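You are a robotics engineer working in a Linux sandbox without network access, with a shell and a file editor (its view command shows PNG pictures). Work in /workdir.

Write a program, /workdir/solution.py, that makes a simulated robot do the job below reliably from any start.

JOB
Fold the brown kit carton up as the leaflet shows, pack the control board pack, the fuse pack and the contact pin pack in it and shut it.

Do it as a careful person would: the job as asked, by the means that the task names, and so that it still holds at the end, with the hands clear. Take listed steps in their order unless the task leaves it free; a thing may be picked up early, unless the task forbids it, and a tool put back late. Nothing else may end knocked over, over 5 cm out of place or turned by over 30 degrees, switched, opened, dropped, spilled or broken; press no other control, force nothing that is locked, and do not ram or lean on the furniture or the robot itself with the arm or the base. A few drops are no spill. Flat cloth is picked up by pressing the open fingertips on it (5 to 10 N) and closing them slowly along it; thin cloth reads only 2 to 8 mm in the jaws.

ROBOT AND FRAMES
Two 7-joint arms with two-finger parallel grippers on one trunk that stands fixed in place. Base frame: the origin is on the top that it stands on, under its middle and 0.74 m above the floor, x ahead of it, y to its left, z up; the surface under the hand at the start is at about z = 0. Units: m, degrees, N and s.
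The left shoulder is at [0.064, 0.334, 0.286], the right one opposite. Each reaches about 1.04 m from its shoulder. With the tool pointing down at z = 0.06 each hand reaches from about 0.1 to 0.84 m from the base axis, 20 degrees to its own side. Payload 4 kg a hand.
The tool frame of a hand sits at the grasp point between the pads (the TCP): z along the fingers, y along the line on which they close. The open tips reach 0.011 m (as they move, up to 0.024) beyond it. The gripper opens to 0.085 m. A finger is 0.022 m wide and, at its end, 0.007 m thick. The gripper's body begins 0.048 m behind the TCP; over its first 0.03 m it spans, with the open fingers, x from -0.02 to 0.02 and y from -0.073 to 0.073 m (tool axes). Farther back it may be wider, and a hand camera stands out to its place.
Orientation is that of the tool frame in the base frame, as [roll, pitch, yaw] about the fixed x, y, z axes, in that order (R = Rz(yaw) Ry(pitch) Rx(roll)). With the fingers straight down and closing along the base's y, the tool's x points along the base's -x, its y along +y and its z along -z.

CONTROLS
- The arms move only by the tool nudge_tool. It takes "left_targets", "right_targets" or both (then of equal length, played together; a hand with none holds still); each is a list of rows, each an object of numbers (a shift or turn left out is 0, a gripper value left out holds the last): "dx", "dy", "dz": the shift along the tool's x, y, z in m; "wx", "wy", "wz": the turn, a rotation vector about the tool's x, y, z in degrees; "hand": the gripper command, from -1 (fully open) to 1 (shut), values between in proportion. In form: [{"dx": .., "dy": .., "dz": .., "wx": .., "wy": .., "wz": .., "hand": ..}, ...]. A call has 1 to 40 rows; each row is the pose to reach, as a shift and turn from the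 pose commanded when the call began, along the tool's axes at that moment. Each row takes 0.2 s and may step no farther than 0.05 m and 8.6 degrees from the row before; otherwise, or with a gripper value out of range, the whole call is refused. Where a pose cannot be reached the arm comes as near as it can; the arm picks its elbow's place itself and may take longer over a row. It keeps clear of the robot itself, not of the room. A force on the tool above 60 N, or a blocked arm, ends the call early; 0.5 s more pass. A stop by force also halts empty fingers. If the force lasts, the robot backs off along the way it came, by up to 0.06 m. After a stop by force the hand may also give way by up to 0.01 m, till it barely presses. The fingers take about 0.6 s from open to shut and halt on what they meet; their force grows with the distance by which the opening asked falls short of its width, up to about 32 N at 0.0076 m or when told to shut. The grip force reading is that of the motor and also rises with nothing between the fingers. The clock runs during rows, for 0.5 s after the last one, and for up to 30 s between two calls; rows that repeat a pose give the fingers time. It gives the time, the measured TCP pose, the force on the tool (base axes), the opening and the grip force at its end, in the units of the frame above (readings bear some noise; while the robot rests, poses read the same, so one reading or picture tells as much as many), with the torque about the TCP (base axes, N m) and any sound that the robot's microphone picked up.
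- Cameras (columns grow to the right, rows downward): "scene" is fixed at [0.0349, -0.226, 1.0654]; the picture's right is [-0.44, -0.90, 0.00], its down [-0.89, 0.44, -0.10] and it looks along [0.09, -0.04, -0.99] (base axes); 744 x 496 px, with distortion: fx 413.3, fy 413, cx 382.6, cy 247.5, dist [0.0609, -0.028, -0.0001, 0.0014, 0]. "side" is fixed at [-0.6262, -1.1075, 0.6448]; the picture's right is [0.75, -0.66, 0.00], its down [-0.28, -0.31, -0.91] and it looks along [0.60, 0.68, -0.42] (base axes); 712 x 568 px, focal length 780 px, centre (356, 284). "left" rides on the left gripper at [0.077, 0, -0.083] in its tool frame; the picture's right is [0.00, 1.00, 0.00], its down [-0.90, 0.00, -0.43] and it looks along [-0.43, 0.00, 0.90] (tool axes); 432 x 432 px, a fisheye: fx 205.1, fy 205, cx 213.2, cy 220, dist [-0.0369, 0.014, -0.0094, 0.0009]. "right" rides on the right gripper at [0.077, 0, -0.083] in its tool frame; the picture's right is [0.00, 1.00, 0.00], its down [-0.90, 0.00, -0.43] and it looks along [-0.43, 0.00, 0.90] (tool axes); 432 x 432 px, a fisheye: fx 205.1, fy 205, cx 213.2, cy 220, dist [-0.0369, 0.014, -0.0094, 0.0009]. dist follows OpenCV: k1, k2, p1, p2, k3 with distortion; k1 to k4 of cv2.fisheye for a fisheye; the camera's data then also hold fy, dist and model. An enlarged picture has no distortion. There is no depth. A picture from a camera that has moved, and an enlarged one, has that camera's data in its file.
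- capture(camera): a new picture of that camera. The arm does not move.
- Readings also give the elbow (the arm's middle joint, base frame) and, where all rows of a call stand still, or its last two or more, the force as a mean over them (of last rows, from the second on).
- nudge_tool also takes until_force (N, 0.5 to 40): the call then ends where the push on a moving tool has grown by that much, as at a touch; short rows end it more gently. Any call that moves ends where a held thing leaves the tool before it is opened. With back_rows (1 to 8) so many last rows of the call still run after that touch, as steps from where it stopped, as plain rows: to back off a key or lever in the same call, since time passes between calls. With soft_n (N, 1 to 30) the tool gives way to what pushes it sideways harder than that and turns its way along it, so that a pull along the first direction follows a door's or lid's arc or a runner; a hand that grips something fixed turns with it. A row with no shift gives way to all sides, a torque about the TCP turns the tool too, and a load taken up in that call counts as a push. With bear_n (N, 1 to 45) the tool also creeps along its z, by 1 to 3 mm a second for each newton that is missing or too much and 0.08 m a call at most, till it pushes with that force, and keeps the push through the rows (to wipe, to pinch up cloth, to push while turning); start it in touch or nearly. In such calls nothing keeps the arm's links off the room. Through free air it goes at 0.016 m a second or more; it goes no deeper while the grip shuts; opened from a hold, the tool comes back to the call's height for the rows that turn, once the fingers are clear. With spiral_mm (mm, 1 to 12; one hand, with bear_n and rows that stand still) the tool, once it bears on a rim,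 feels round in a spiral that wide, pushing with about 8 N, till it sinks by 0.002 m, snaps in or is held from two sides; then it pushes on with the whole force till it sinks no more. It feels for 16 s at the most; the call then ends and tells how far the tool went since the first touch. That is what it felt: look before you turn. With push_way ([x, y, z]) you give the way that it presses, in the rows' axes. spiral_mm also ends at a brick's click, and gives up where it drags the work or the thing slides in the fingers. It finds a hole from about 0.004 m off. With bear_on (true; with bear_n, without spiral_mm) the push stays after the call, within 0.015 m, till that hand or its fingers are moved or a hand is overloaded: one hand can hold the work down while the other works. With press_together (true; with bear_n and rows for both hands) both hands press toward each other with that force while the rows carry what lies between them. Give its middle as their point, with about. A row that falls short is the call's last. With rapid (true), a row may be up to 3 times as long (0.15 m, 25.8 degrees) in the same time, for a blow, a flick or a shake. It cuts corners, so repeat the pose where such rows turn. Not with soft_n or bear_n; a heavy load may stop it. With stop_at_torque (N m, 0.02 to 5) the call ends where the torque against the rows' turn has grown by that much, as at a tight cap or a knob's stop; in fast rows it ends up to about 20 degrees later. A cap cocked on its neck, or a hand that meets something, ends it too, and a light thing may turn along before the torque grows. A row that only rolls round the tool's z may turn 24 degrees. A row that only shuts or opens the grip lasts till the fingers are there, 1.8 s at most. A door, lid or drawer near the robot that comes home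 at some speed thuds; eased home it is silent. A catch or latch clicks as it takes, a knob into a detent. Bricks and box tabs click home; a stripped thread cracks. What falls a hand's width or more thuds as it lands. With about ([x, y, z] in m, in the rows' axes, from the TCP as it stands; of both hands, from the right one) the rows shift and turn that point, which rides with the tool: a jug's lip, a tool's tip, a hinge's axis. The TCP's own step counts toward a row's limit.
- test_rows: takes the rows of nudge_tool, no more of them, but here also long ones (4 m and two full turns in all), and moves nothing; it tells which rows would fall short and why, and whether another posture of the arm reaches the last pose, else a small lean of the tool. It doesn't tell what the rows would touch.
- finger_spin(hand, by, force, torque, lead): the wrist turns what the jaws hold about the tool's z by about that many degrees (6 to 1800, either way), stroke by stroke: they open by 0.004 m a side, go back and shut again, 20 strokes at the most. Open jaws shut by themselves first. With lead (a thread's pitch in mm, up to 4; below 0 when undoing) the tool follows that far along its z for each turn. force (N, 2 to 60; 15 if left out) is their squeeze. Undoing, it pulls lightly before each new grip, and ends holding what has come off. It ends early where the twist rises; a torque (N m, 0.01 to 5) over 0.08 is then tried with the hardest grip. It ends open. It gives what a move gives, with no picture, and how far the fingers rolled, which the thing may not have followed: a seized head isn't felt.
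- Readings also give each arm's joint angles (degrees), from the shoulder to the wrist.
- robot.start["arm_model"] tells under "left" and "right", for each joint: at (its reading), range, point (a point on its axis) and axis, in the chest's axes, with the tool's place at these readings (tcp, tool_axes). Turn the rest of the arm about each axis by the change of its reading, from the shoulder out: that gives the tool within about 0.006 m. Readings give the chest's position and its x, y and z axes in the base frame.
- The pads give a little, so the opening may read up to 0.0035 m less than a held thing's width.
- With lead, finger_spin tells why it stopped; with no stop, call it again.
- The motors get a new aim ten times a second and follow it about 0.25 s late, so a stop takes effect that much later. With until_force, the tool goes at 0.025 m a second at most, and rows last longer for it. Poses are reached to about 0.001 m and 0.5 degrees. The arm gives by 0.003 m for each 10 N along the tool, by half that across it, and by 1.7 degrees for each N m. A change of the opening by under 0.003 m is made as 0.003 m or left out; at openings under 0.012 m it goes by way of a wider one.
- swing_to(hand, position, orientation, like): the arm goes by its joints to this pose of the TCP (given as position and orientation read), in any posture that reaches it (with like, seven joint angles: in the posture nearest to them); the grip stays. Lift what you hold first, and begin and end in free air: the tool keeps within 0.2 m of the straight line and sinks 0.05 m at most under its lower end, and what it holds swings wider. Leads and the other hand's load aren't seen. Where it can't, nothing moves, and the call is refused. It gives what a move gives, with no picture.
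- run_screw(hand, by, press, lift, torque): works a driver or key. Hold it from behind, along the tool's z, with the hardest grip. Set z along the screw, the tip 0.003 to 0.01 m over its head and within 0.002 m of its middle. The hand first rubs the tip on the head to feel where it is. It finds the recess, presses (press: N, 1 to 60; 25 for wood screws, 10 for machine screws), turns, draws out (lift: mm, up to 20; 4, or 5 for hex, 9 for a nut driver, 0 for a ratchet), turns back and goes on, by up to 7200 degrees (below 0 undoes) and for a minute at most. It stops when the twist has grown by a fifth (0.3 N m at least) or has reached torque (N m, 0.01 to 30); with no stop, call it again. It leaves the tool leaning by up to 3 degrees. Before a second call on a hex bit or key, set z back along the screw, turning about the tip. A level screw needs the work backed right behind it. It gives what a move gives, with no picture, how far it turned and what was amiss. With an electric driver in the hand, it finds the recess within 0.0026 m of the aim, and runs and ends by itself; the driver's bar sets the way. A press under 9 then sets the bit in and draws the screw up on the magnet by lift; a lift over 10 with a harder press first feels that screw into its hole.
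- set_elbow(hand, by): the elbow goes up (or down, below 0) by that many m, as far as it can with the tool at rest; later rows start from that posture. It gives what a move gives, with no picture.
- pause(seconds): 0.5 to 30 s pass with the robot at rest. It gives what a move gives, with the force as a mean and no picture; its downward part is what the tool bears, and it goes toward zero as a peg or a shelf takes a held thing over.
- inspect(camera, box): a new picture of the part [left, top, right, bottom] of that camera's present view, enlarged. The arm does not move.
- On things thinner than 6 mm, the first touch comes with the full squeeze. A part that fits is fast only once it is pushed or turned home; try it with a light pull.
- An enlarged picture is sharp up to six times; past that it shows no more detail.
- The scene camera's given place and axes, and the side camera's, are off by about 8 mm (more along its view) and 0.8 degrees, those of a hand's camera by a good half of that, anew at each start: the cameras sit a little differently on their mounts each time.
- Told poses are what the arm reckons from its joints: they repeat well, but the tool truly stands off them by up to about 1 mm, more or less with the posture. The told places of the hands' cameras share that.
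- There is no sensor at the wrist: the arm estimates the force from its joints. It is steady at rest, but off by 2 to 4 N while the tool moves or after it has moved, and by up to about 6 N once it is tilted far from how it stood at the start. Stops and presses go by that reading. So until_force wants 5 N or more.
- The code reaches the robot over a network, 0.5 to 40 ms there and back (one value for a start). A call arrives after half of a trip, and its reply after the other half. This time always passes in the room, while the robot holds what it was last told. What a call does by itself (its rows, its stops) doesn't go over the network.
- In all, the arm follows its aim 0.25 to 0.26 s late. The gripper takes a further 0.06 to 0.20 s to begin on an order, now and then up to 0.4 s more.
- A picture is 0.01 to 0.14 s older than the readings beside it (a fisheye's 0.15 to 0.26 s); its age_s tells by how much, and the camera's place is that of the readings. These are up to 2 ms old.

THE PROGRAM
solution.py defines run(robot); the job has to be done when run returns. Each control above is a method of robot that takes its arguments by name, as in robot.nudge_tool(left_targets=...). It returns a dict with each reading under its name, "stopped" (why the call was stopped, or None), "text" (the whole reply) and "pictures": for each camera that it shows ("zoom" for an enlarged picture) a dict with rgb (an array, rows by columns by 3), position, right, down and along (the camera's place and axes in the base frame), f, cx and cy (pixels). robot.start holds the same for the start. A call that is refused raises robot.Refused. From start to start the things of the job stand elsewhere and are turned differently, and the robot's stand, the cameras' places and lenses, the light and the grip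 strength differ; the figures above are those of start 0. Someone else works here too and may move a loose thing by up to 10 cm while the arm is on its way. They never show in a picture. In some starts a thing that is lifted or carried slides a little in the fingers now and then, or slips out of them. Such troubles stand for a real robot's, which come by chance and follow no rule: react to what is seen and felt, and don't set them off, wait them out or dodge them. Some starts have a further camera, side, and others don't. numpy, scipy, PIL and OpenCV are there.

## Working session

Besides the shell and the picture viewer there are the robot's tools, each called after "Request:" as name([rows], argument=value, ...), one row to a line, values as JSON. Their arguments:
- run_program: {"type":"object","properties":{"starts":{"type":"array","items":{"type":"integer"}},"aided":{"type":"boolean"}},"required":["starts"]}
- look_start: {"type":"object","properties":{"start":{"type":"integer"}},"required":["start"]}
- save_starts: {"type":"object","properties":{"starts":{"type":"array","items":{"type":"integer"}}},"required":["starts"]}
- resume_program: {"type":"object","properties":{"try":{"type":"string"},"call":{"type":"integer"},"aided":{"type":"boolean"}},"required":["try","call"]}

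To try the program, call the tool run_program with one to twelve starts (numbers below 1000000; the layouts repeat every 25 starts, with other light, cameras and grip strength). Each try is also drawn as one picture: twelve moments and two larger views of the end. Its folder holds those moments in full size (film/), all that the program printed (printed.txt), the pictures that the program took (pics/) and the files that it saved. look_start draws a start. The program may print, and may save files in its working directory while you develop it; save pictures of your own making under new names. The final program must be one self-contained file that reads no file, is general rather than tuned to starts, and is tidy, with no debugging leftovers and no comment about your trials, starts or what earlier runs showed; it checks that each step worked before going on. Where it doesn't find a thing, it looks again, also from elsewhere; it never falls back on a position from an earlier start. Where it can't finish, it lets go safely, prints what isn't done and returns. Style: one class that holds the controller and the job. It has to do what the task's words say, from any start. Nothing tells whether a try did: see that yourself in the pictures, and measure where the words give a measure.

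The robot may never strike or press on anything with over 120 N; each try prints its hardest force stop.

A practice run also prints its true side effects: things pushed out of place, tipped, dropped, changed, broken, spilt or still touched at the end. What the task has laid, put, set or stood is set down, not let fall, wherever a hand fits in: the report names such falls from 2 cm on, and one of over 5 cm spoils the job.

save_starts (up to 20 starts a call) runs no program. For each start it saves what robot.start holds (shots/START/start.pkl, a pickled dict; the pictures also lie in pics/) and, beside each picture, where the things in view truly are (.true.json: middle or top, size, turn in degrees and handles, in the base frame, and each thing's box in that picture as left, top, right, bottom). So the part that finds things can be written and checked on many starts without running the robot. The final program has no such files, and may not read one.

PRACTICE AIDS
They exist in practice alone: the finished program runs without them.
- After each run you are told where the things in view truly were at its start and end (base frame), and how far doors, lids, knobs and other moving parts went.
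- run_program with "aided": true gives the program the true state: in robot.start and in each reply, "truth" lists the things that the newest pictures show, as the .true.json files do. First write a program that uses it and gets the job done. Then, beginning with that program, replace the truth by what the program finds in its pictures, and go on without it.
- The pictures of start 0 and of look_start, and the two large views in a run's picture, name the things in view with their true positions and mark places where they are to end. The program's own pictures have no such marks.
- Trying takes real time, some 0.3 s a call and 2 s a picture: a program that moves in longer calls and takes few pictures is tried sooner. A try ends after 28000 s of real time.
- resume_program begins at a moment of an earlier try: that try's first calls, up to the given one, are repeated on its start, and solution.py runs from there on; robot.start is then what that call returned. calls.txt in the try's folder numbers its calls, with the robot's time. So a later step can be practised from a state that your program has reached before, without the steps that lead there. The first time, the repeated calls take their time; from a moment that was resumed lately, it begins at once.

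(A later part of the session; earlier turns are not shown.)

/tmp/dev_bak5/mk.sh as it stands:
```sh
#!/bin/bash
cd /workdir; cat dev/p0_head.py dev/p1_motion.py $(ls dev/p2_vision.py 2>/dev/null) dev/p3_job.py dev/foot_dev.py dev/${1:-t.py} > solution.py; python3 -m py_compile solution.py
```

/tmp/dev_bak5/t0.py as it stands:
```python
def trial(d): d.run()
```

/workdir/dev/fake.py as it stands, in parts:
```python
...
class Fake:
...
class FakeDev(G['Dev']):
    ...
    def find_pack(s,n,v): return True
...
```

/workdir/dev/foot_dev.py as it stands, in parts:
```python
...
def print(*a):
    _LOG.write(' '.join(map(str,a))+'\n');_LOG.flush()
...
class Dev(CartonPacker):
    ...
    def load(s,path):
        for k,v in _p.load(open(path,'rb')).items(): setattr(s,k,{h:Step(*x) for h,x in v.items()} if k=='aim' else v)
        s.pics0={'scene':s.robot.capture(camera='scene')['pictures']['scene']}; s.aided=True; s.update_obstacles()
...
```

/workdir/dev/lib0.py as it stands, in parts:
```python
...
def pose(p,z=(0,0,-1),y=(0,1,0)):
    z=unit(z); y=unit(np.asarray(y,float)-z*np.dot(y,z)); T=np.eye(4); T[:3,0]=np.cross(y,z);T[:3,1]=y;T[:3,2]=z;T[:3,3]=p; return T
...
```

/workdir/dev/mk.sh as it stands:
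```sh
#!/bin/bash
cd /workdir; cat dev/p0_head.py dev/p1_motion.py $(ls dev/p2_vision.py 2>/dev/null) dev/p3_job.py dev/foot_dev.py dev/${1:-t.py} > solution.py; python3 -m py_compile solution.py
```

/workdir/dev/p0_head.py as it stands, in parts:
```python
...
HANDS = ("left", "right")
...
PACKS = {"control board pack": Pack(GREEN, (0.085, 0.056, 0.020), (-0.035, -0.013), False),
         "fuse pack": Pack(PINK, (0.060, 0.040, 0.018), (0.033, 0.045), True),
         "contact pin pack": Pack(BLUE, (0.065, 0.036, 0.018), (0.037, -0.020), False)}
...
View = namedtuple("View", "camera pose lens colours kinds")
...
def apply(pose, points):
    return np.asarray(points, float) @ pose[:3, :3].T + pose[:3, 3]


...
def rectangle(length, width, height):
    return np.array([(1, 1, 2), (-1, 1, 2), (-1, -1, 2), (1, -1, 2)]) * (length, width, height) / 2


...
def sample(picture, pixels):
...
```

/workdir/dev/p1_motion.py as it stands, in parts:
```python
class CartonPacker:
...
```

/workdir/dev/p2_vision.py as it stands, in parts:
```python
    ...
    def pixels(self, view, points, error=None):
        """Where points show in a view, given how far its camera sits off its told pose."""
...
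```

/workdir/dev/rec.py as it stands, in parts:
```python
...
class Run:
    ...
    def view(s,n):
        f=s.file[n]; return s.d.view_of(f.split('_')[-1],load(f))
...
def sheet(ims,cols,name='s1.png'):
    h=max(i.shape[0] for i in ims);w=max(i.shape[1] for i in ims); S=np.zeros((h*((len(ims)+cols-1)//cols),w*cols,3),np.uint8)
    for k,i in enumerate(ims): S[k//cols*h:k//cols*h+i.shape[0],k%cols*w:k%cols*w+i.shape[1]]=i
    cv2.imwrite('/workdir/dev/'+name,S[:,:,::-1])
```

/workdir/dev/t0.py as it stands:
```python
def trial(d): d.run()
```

```bash
cd /workdir/runs; for s in 67 54 76 56 57 59; do echo "--- $s"; grep -A14 -m1 "== inner" 068_start$s/log.txt | cut -c1-150 | grep -v "== front" | head -14; done
```

```text
--- 67
#207 t374 c34 == inner l 0.0 -0.4 u c1.0 pin 0.00,0.15 0.5 -0.0 u c1.2
#235 t420 c34  track [ 0.241 -0.072] -2 err [0.7 1.9] -0.2 {'inner': (-4, 1)} 
#235 t420 c35 == inner l 0.0 -0.1 u c0.4
#250 t446 c35  track [ 0.241 -0.071] -2 err [0.7 1.9] -0.1 {'rim': (6, 39), 'inner': (40, 6)} 
#250 t446 c35 == inner l 0.0 0.0 v c0.6
#254 t453 c36  track [ 0.241 -0.071] -2 err [1.  1.6] -0.0 {'rim': (5, 38), 'inner': (39, 6)} 
   w l [  -0.4 -123.6   21.9] lag [-0.5  1.1  8. ] F [ 1.  8. 17.] 3 [0, 44, 73]
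   w l [  -0.3 -125.2   19.1] lag [-0.4  1.8  9.7] F [ 0. 11. 22.] 3 [0, 26, 91]
   w l [  -0.2 -134.9   22.3] lag [-0.1 -0.1 -0.8] F [3. 0. 1.] 3 [0, 37, 43]
#269 t470 c36  track [ 0.241 -0.071] -2 err [1.2 1.3] 0.0 {'rim': (4, 37), 'inner': (76, 43)} 
#273 t477 c37  track [ 0.241 -0.071] -2 err [1.  1.6] -0.0 {'rim': (4, 37), 'inner': (77, 43)} 
#285 t504 c37  track [ 0.241 -0.071] -2 err [1.4 1.5] 0.1 {'front': (50, 51), 'rim': (4, 39), 'inner': (77, 48)} 
#285 t504 c37 == rim l 0.0 -0.1 v c0.4
#288 t509 c37  track [ 0.241 -0.071] -2 err [1.  1.4] 0.0 {'rim': (4, 39), 'inner': (77, 48)} 
--- 54
#263 t465 c55 == inner r 0.0 -0.1 u c0.5 pin 0.00,0.09 0.5 0.0 v c1.7
#273 t485 c55  track [0.237 0.074] 0 err [2.5 1.2] 0.4  
#278 t489 c56  track [0.237 0.074] 0 err [2.4 1.6] 0.5  
#289 t511 c56  track [0.237 0.072] 1 err [ 2.4 -0.1] 0.2 {'rim': (6, 36), 'inner': (41, 8)} 
#289 t511 c56 == inner r 0.0 0.0 v c0.6
#293 t518 c56  track [0.237 0.072] 1 err [1.9 0.5] 0.4 {'rim': (6, 36), 'inner': (41, 8)} 
   w r [  -0.5 -121.5   21.8] lag [-0.6  3.   8. ] F [-4.  9. 16.] 3 [0, 26, 90]
   w r [  -0.3 -122.4   19.2] lag [-0.2  4.5  9.8] F [-3. 13. 21.] 3 [-2, 10, 108]
   w r [  -0.4 -133.5   23.2] lag [-0.2  1.1  0.1] F [0. 3. 4.] 3 [0, 26, 54]
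#308 t535 c57  track [0.237 0.072] 1 err [2. 1.] 0.4 {'rim': (4, 26), 'inner': (77, 54)} 
#312 t542 c57  track [0.237 0.072] 1 err [1.6 1. ] 0.6 {'rim': (4, 26), 'inner': (74, 54)} 
#323 t568 c57  track [0.237 0.071] 1 err [ 2.7 -0.1] 0.1 {'front': (52, 49), 'rim': (4, 33), 'inner': (75, 58)} 
#323 t568 c58 == rim r 0.0 -0.1 v c0.4
#326 t575 c58  track [0.237 0.071] 1 err [ 2.9 -0.3] 0.1 {'rim': (4, 33), 'inner': (75, 58)} 
--- 76
#258 t496 c37 == inner l -0.0 -0.4 u c0.9 pin 0.00,0.09 0.4 -0.4 v c0.9
#287 t543 c38  track [ 0.236 -0.158] 9 err [-1.5 -1.2] 0.2 {'rim': (6, 29), 'inner': (34, 10)} 
#287 t543 c38 == inner r -0.2 -0.0 v c2.9 pin 0.00,0.09 -0.0 -0.3 v c0.4
#303 t576 c39  track [ 0.235 -0.158] 9 err [-0.8 -1.5] 0.2 {'rim': (5, 29), 'inner': (32, 10)} 
#308 t580 c39  track [ 0.236 -0.159] 9 err [-0.9 -0.8] 0.1 {'rim': (5, 29), 'inner': (30, 10)} 
   w r [   0.3 -123.9   20. ] lag [0.3 0.9 6.1] F [ 1.  1. 20.] 3 [0, 33, 84]
   w r [   0.1 -125.2   17.4] lag [0.1 1.9 8. ] F [ 0.  5. 26.] 3 [-3, 11, 108]
   w r [   0.4 -135.4   22.9] lag [ 0.3 -0.5 -0.2] F [ 3. -4.  0.] 3 [1, 30, 50]
#323 t597 c40  track [ 0.236 -0.161] 9 err [-0.6 -0.1] 0.3 {'rim': (4, 30), 'inner': (74, 50)} 
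#336 t621 c41  track [ 0.236 -0.16 ] 9 err [ 0.8 -1.5] 0.3 {'rim': (4, 30), 'inner': (73, 50)} 
#341 t625 c41  track [ 0.236 -0.16 ] 9 err [-2.7  0.5] 0.3 {'rim': (4, 30), 'inner': (75, 50)} 
#353 t652 c42  track [ 0.236 -0.159] 9 err [-3.3  1. ] 0.0 {'front': (51, 50), 'rim': (4, 30), 'inner': (75, 57)} 
#353 t652 c42 == rim l -0.0 -0.1 v c0.5
#356 t658 c42  track [ 0.236 -0.159] 9 err [-2.8  0. ] 0.6 {'rim': (4, 30), 'inner': (75, 57)} 
--- 56
#245 t441 c50 == inner r -0.0 -0.1 u c0.4 pin 0.00,0.09 0.5 0.0 v c1.5
#256 t453 c50  track [ 0.198 -0.003] 1 err [0.9 2.5] 0.1  
#267 t475 c50  moved6 [ 0.198 -0.007] 1 err [1.1 0.4] -0.1 {'inner': (43, 40)} 
#267 t475 c50 == inner r 0.0 0.0 v c0.6
   w r [   0.2 -120.1   23.8] lag [0.  4.6 9.9] F [-1. 13. 26.] 3 [-2, 2, 115]
   w r [   0.4 -121.8   20.3] lag [ 0.3  5.3 10.9] F [-1. 15. 29.] 3 [-2, 2, 116]
   w r [  -0.2 -134.8   23.3] lag [-0.1 -0.   0.2] F [1. 1. 1.] 3 [0, 8, 72]
#286 t499 c51  track [ 0.198 -0.007] 1 err [0.7 0.6] 0.0 {'inner': (68, 66)} 
#302 t533 c52  track [ 0.198 -0.008] 1 err [1.  0.5] -0.2 {'front': (48, 48)} 
#302 t533 c53 == rim r -0.0 -0.1 v c0.4
  #311 nudge_tool ['heard: click, click']
#316 t558 c53  track [ 0.198 -0.004] 1 err [ 1.4 -0.2] -0.2 {'front': (88, 89), 'rim': (87, 89), 'inner': (95, 90)} 
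#317 t558 c55 == flap l 0.0 0.2 u c0.8 pin 0.04,0.00 0.5 0.0 u c1.1
#348 t620 c64  track [0.198 0.002] 0 err [-1.2 -0.9] 0.2 {'flap': (47, 46)} 
--- 57
#227 t401 c34 == inner l -0.0 -0.4 u c1.0 pin 0.00,0.15 0.5 0.0 u c1.2
#238 t421 c35 BADVISION moved5 [ 0.238 -0.075] -3 err [ 3.7 -2. ] 0.2  
#243 t424 c35 BADVISION track [ 0.238 -0.075] -3 err [ 4.3 -1.8] 0.3  
#255 t447 c35 BADVISION track [ 0.238 -0.071] -3 err [ 3.9 -1. ] 0.0 {'inner': (54, 42)} 
#255 t447 c35 == inner l 0.0 0.0 v c0.6
   w l [  -0.4 -121.7   23.4] lag [-0.5  2.9  9.6] F [-5.  9. 21.] 3 [-1, 11, 106]
   w l [  -0.4 -122.4   21.9] lag [-0.5  4.6 12.5] F [-4. 16. 28.] 3 [-2, 4, 115]
   w l [  -0.6 -135.8   25.3] lag [-0.4 -1.   2.2] F [-0.  1.  3.] 3 [-1, 14, 67]
#274 t470 c36  track [ 0.238 -0.071] -3 err [-0.3  0.3] -0.8 {'rim': (7, 14), 'inner': (67, 64)} 
#279 t479 c37  track [ 0.238 -0.071] -3 err [ 3.5 -1.3] -0.0  
#290 t505 c37 BADVISION track [ 0.238 -0.07 ] -3 err [ 3.9 -1.4] 0.1 {'front': (49, 49)} 
#290 t505 c37 == rim l -0.0 -0.1 v c0.4
  #299 nudge_tool ['heard: click, click']
#304 t530 c38  moved5 [ 0.239 -0.075] -3 err [ 0.4 -0.6] -0.4 {'front': (89, 90), 'rim': (85, 81), 'inner': (95, 98)} 
--- 59
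#265 t492 c47 == inner l -0.0 -0.2 u c0.7 pin 0.00,0.15 0.5 -0.0 u c1.3
#293 t537 c49 BADVISION track [ 0.24  -0.071] 2 err [-1.4 -2.3] -0.3 {'front': (0, -30), 'inner': (20, 0), 'lid': (0, 9)} shots3
#293 t537 c50 == inner l 0.0 -0.1 u c0.3
#306 t555 c55 BADVISION track [ 0.24  -0.071] 2 err [-3.5 -3.2] -1.6  shots6
#306 t555 c56 == inner l -0.0 -0.1 u c0.4 pin 0.00,0.09 0.5 -0.0 v c1.7
#321 t583 c63 BADVISION moved8 [ 0.24  -0.071] 2 err [-6.  -6.1] -1.8  shots6
#333 t604 c70 BADVISION track [ 0.241 -0.072] 2 err [-4.7 -0.4] -1.3 {'front': (-30, -21), 'back': (1, 8), 'lid': (1, 7)} shots6
#333 t604 c70 == inner l -0.0 -0.1 u c0.4 pin 0.00,0.09 0.5 -0.0 v c1.7
#349 t632 c77 BADVISION moved5 [ 0.241 -0.072] 2 err [-4.6 -2.2] -1.1 {'front': (-16, -22), 'lid': (1, 7)} shots6
#361 t652 c83 BADVISION track [ 0.241 -0.072] 2 err [-3.8 -1.9] -1.0 {'back': (0, 8), 'lid': (2, 7)} shots6
#361 t652 c84 == inner l -0.0 -0.1 u c0.4 pin 0.00,0.09 0.5 -0.0 v c1.7
#377 t681 c90 BADVISION track [ 0.241 -0.072] 2 err [-3.6 -3.1] -1.0 {'front': (-16, -23), 'lid': (2, 7)} shots6
#389 t701 c97 BADVISION track [ 0.241 -0.072] 2 err [-3.7 -1.8] -0.9 {'back': (0, 8), 'lid': (1, 7)} shots6
#389 t701 c97 == inner l 0.0 -0.1 u c0.4 pin 0.00,0.09 0.5 -0.0 v c1.7
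```

```bash
cd /workdir/runs; grep -h "pack err\|pack not\|packed\|aside" 068_start*/log.txt | head -70; cat /workdir/dev/common.py; cat /workdir/dev/rec.py; ls 068_start56 | head -30; ls 068_start56/pics | tail -8; tail -40 068_start56/calls.txt | cut -c1-100
```

```text
#55 t117 c17 aside pin [ 0.35 -0.57]
  pack err board left [ 0.8 -3.2] 1.0
  pack err board left [1.6 9.3] -0.2
#49 t106 c21 aside board [ 0.32 -0.41]
#67 t138 c22 aside fuse [0.2  0.63]
  pack err board right [-0.5  3.9] 0.1
  pack err board right [-0.8  2.9] 0.9
#478 t841 c71 packed board [-36. -16.]
#500 t876 c72 packed fuse [34. 45.]
  pack err pin right [1.1 4.9] -0.8
  pack err pin right [0.2 2.7] 1.1
#536 t927 c73 packed pin [ 37. -20.]
  pack err pin right [ 2.9 -1.7] 0.0
#49 t108 c17 aside pin [ 0.32 -0.51]
  pack err board right [ 2.5 -2.7] 0.4
  pack err board right [-1.7 -2.9] 1.0
Stopped, since no hand can set the control board pack aside. Not done: packing the control board pack, packing the fuse pack, packing the contact pin pack, shutting the carton.
#46 t92 c15 aside board [0.26 0.51]
#63 t125 c15 aside fuse [ 0.26 -0.51]
#79 t149 c16 aside pin [ 0.17 -0.57]
#441 t774 c50 packed board [-35. -16.]
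  pack err fuse right [ 0.4 -3.9] -1.6
#461 t807 c50 packed fuse [34. 43.]
  pack err pin right [ 0.5 -5.7] -0.6
  pack err pin right [ 1.8 -2.6] 1.9
#495 t850 c51 packed pin [ 37. -20.]
#46 t110 c22 aside board [0.32 0.42]
#64 t140 c23 aside fuse [ 0.29 -0.54]
#78 t160 c24 aside pin [ 0.17 -0.57]
  pack err pin right [2.5 0.3] 0.0
#45 t105 c16 aside pin [ 0.32 -0.45]
  pack err pin right [ 3.1 -0.4] 1.2
#122 t228 c29 aside pin [ 0.35 -0.66]
#535 t931 c76 packed board [-35. -10.]
  pack err fuse scene [-1.8 -3.6] 0.9
Stopped, since no hand can set the fuse pack aside. Not done: packing the fuse pack, packing the contact pin pack, shutting the carton.
#44 t107 c16 pack not seen pin ['scene']
#68 t144 c18 aside pin [0.08 0.72]
#544 t966 c67 packed board [-36. -13.]
#565 t1000 c67 packed fuse [32. 47.]
#587 t1034 c68 packed pin [ 36. -18.]
#48 t110 c15 aside board [ 0.26 -0.51]
  pack err pin right [-1.   3.5] 1.2
#62 t131 c16 aside pin [ 0.14 -0.6 ]
  pack err pin left [-0.6 -2.9] 0.6
#78 t191 c16 aside pin [0.26 0.69]
#566 t995 c74 packed board [-36. -15.]
  pack err fuse scene [-15.5  -7.5] 74.0
  pack err fuse scene [-4.2  0. ] 0.9
  pack err fuse left [-0.8 -0.9] 2.1
#599 t1045 c75 packed fuse [33. 45.]
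#621 t1082 c76 packed pin [ 35. -16.]
#49 t106 c18 aside board [0.32 0.42]
#64 t130 c19 aside fuse [ 0.32 -0.57]
#497 t874 c66 packed board [-36.  -9.]
  pack err fuse right [-1.  -3.7] -1.5
#518 t907 c67 packed fuse [32. 43.]
  pack err pin right [-3.6 -0.5] -1.2
  pack err pin right [-0.7 -5.1] -0.5
#536 t932 c68 packed pin [ 36. -22.]
import json,pickle,glob,numpy as np,cv2
def start(i): return pickle.load(open(f'/workdir/shots/{i}/start.pkl','rb'))
def truth(i):
    T={}
    for f in glob.glob(f'/workdir/shots/{i}/pics/*.true.json'):
        for t in json.load(open(f))['things']: T[t['name'].replace('brown kit carton ','')]=t
    return T
def load(path):
    c=json.load(open(path+'.json')); c['rgb']=cv2.imread(path+'.png')[:,:,::-1].copy(); return c
def project(c,P):
    P=np.asarray(P,float); R=np.array([c['right'],c['down'],c['along']]); q=(P-np.array(c['position']))@R.T
    z=np.maximum(q[...,2],1e-6); x=q[...,0]/z; y=q[...,1]/z; d=c.get('dist')
    if c.get('model')=='fisheye':
        r=np.hypot(q[...,0],q[...,1]); t=np.arctan2(r,q[...,2]); t2=t*t
        s=t*(1+t2*(d[0]+t2*(d[1]+t2*(d[2]+t2*d[3]))))/np.maximum(r,1e-9); x=q[...,0]*s; y=q[...,1]*s
    elif d is not None:
        r2=x*x+y*y; k=1+r2*(d[0]+r2*(d[1]+r2*d[4])); x,y=x*k+2*d[2]*x*y+d[3]*(r2+2*x*x),y*k+d[2]*(r2+2*y*y)+2*d[3]*x*y
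    return np.stack([c['cx']+c['f']*x,c['cy']+c.get('fy',c['f'])*y],-1)
def ortho(c,x0,x1,y0,y1,res,z=0.0,M=None):
    # picture: up = +x, left = +y
    X,Y=np.meshgrid(np.arange(x1,x0,-res),np.arange(y1,y0,-res),indexing='ij')
    P=np.stack([X,Y,np.full_like(X,z)],-1)
    if M is not None: P=P@M[:3,:3].T+M[:3,3]
    uv=project(c,P).astype(np.float32)
    return cv2.remap(c['rgb'],uv[...,0],uv[...,1],cv2.INTER_CUBIC)
import sys,time; sys.path.insert(0,'/workdir/dev')
from fake import *
np.set_printoptions(precision=2,suppress=True,linewidth=200)
class Run:
    def __init__(s,D):
        s.D=D=D if D[0]=='/' else '/workdir/runs/'+D
        calls=[int(l.split()[0]) for l in open(D+'/calls.txt') if l.split()[-1] in('capture','inspect')] if os.path.exists(D+'/calls.txt') else None
        F=sorted([f[:-4] for f in glob.glob(D+'/pics/*.png') if not os.path.basename(f).startswith('000') and os.path.exists(f[:-4]+'.json')],key=lambda f:int(os.path.basename(f).split('_')[0]))
        s.file=dict(zip(calls,F)); s.calls=calls; s.records=pickle.load(open(D+'/records.pkl','rb'))
        s.d=CartonPacker(Fake(0)); s.d.look=None
    def view(s,n):
        f=s.file[n]; return s.d.view_of(f.split('_')[-1],load(f))
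    def rgb(s,n): return load(s.file[n])['rgb']
    def setup(s,r):
        d=s.d; d.carton,d.angles,d.camera_errors,d.casts=r['carton'],r['angles'],dict(r['errors']),dict(r['casts'])
        return [s.view(x['n']) for x in r['shots']]
    def draw(s,n,view,pose,angles,scale=2,reach=0.004):
        im=cv2.resize(s.rgb(n),None,fx=scale,fy=scale,interpolation=cv2.INTER_CUBIC)
        for both in s.d.cover(view,pose,angles)[1]:
            cv2.polylines(im,[np.round(16*np.clip((both[1]+.5)*scale-.5,-4000,4000)).astype(np.int32)],True,(255,0,0),1,cv2.LINE_AA,4)
        for p in s.d.edges(view,pose,angles,reach)[3]: cv2.circle(im,np.round((p+.5)*scale-.5).astype(int),1,(255,255,0),-1)
        return im
def sheet(ims,cols,name='s1.png'):
    h=max(i.shape[0] for i in ims);w=max(i.shape[1] for i in ims); S=np.zeros((h*((len(ims)+cols-1)//cols),w*cols,3),np.uint8)
    for k,i in enumerate(ims): S[k//cols*h:k//cols*h+i.shape[0],k%cols*w:k%cols*w+i.shape[1]]=i
    cv2.imwrite('/workdir/dev/'+name,S[:,:,::-1])
calls.txt
film
film.png
log.txt
map.pkl
pics
printed.txt
records.pkl
solution.py
state137.pkl
state155.pkl
state174.pkl
state211.pkl
state244.pkl
state267.pkl
state286.pkl
state302.pkl
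state316.pkl
state348.pkl
state396.pkl
state422.pkl
state444.pkl
state92.pkl
500_right.json
500_right.png
512_left.json
512_left.png
513_right.json
513_right.png
518_right.json
518_right.png
431 771.3 s nudge_tool
432 772.8 s nudge_tool
433 773.5 s nudge_tool
434 773.5 s capture
435 773.6 s capture
436 775.1 s nudge_tool
437 776.4 s nudge_tool
438 779.9 s nudge_tool
439 785.4 s pause
440 786.1 s nudge_tool
441 787.0 s nudge_tool
442 787.9 s nudge_tool
443 787.9 s capture
444 788.0 s capture
445 789.6 s nudge_tool
446 791.1 s swing_to
447 793.4 s swing_to
448 795.6 s swing_to
449 797.8 s swing_to
450 800.0 s swing_to
451 801.3 s nudge_tool
452 801.3 s capture
453 802.8 s nudge_tool
454 804.4 s nudge_tool
455 806.0 s nudge_tool
456 807.5 s nudge_tool
457 809.3 s swing_to
458 811.1 s swing_to
459 813.5 s swing_to
460 815.7 s swing_to
461 818.0 s swing_to
462 820.2 s swing_to
463 820.2 s capture
464 820.3 s capture
465 821.5 s nudge_tool
466 824.6 s nudge_tool
467 826.4 s nudge_tool
468 827.9 s nudge_tool
469 827.9 s capture
470 829.8 s nudge_tool
```

```bash
cd /workdir/dev; export OMP_NUM_THREADS=1 OPENBLAS_NUM_THREADS=1; ./mk.sh t0.py; cat > pk.py <<'E'
from rec import *
def singles(R):
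    c=R.calls; return [n for n in c if n-1 not in c and n+1 not in c and R.file[n].split('_')[-1] in HANDS]
def cases(runs):
    for run in runs:
        R=Run(run); M=pickle.load(open(R.D+'/map.pkl','rb')); R.d.camera_errors=M['camera_errors']; R.d.casts=dict(R.records[-1]['casts'])
        for n in singles(R):
            if n<30: continue
            v=R.view(n)
            for name in PACKS:
                R.d.packs={}
                if R.d.find_pack(name,[v]) and np.linalg.norm((R.d.packs[name]-v.pose)[:2,3])<0.13: yield run,n,name,R.d,v,R.d.packs[name]
if __name__=='__main__':
    out=[]
    for run,n,name,d,v,p in cases(['068_start%d'%s for s in (54,56,57,63,65,76,80)]):
        out.append((run,n,name,tuple(v),p,dict(d.camera_errors))); print(run,n,name,p[:2,3],flush=True)
    pickle.dump(out,open('/tmp/packs.pkl','wb'))
E
time python3 pk.py | wc -l
cat > pk2.py <<'E'
from rec import *
C=pickle.load(open('/tmp/packs.pkl','rb')); d=CartonPacker(Fake(0)); ims=[]
for run,n,name,v,p,err in C[::max(1,len(C)//24)][:24]:
    v=View(*v); d.camera_errors=err; L,W,Hh=PACKS[name].size
    X,Y=np.meshgrid(np.arange(-.06,.06,.0005),np.arange(-.045,.045,.0005)); P=apply(p,np.stack([X,Y,0*X+Hh],-1))
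    im=sample(v.colours,d.pixels(v,P)).astype(np.uint8); cv2.rectangle(im,(int(120-L*1000),int(90-W*1000)),(int(120+L*1000),int(90+W*1000)),(255,0,0),1)
    cv2.putText(im,'%s %d'%(run[-2:],n),(2,12),0,.45,(255,255,0),1); ims.append(im)
sheet(ims,6)
E
python3 pk2.py
```

```text
89
real	0m11.555s
user	0m10.549s
sys	0m0.709s
```

View /workdir/dev/s1.png

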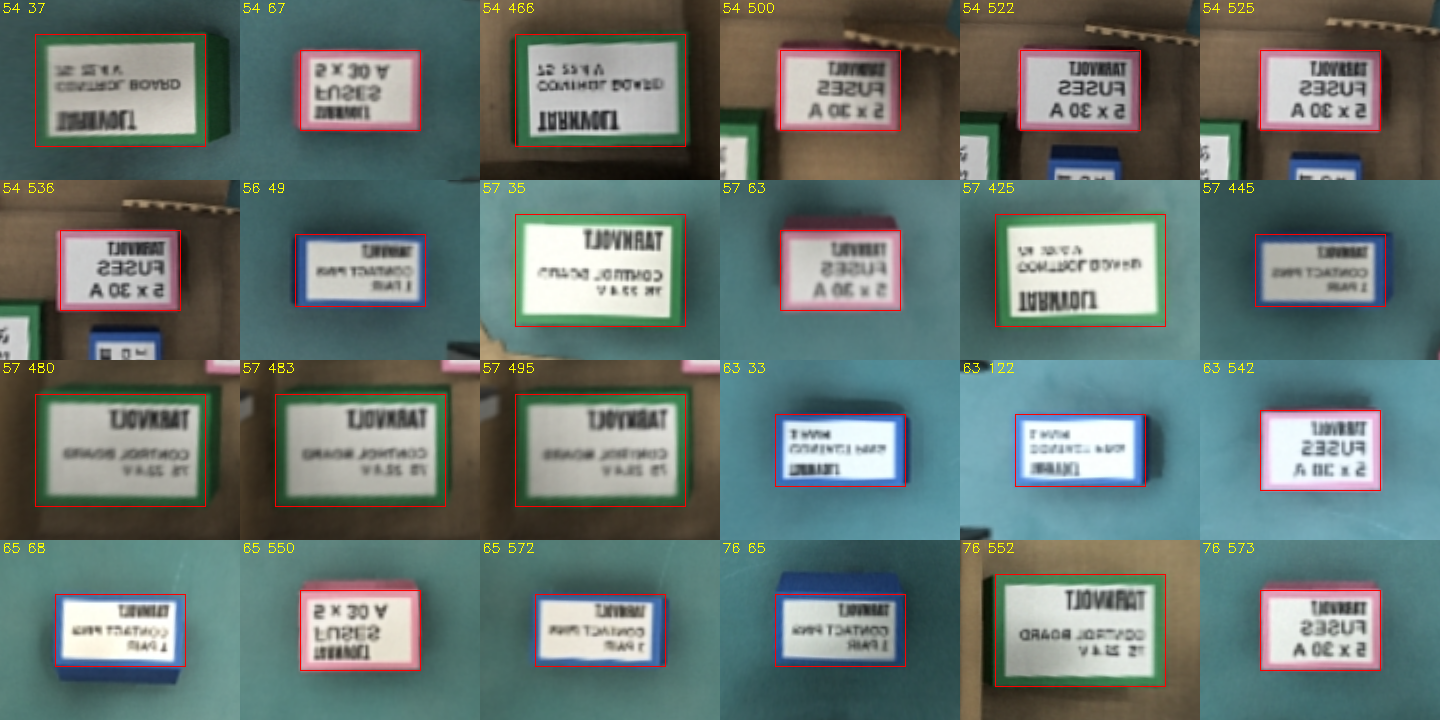

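```bash
cd /workdir/dev; export OMP_NUM_THREADS=1 OPENBLAS_NUM_THREADS=1; grep -n "pack err" ../runs/068_start54/log.txt | head -3; cat > pk2.py <<'E'
from rec import *
C=pickle.load(open('/tmp/packs.pkl','rb')); d=CartonPacker(Fake(0)); ims=[]
sel=[c for c in C if c[0][-2:]=='54' and (c[1]<50 or c[1]>515 and 'pin' in c[2]) or c[0][-2:] in('57','80') and c[1]>470 and 'pin' in c[2] or c[0][-2:]=='56' and c[1]>440]
for run,n,name,v,p,err in sel[:18]:
    v=View(*v); d.camera_errors=err; L,W,Hh=PACKS[name].size
    X,Y=np.meshgrid(np.arange(-.06,.06,.0005),np.arange(-.045,.045,.0005)); P=apply(p,np.stack([X,Y,0*X+Hh],-1))
    im=sample(v.colours,d.pixels(v,P)).astype(np.uint8); cv2.rectangle(im,(int(120-L*1000),int(90-W*1000)),(int(120+L*1000),int(90+W*1000)),(255,0,0),1)
    cv2.putText(im,'%s %d'%(run[-2:],n),(2,12),0,.45,(255,255,0),1); ims.append(im); print(run[-2:],n,name[:5],p[:2,3]*1000,(v.pose[:3,3]-p[:3,3])*1000)
sheet(ims,6)
E
python3 pk2.py; cat ../runs/068_start56/pics/518_right.json | head -c 900
```

```text
3:  pack err board left [ 0.8 -3.2] 1.0
4:  pack err board left [1.6 9.3] -0.2
51:  pack err board right [-0.5  3.9] 0.1
54 37 contr [ 173.75 -291.25] [-17.55 125.15 132.8 ]
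54 49 contr [ 320.63 -408.75] [  0.07 111.95 129.5 ]
54 522 conta [278.13 106.88] [   2.97 -105.98  190.7 ]
54 525 conta [277.19 104.69] [  2.91 -73.69 210.6 ]
54 536 conta [277.81 101.25] [  3.19 -75.45 216.6 ]
56 452 contr [ 152.5  -668.75] [ 38.4  -60.15 207.5 ]
56 469 contr [205.31  49.06] [ 17.99  80.74 212.7 ]
57 480 conta [ 277.5  -109.69] [  9.4  105.39 191.6 ]
57 483 conta [ 278.75 -106.56] [  7.35  73.66 211.  ]
57 495 conta [ 277.81 -103.44] [  6.49  75.94 216.9 ]
80 523 conta [ 274.38 -442.5 ] [102.12  15.2  188.8 ]
80 536 conta [276.25 -28.12] [  4.35 103.42 192.  ]
{"position": [0.2233, 0.1298, 0.2127], "right": [0.9815, -0.1915, -0.0003], "down": [-0.1729, -0.8871, 0.4279], "along": [-0.0822, -0.42, -0.9038], "f": 205.1, "cx": 213.2, "cy": 220.0, "fy": 205.0, "dist": [-0.0369, 0.014, -0.0094, 0.0009], "model": "fisheye", "age_s": 0.206}
```

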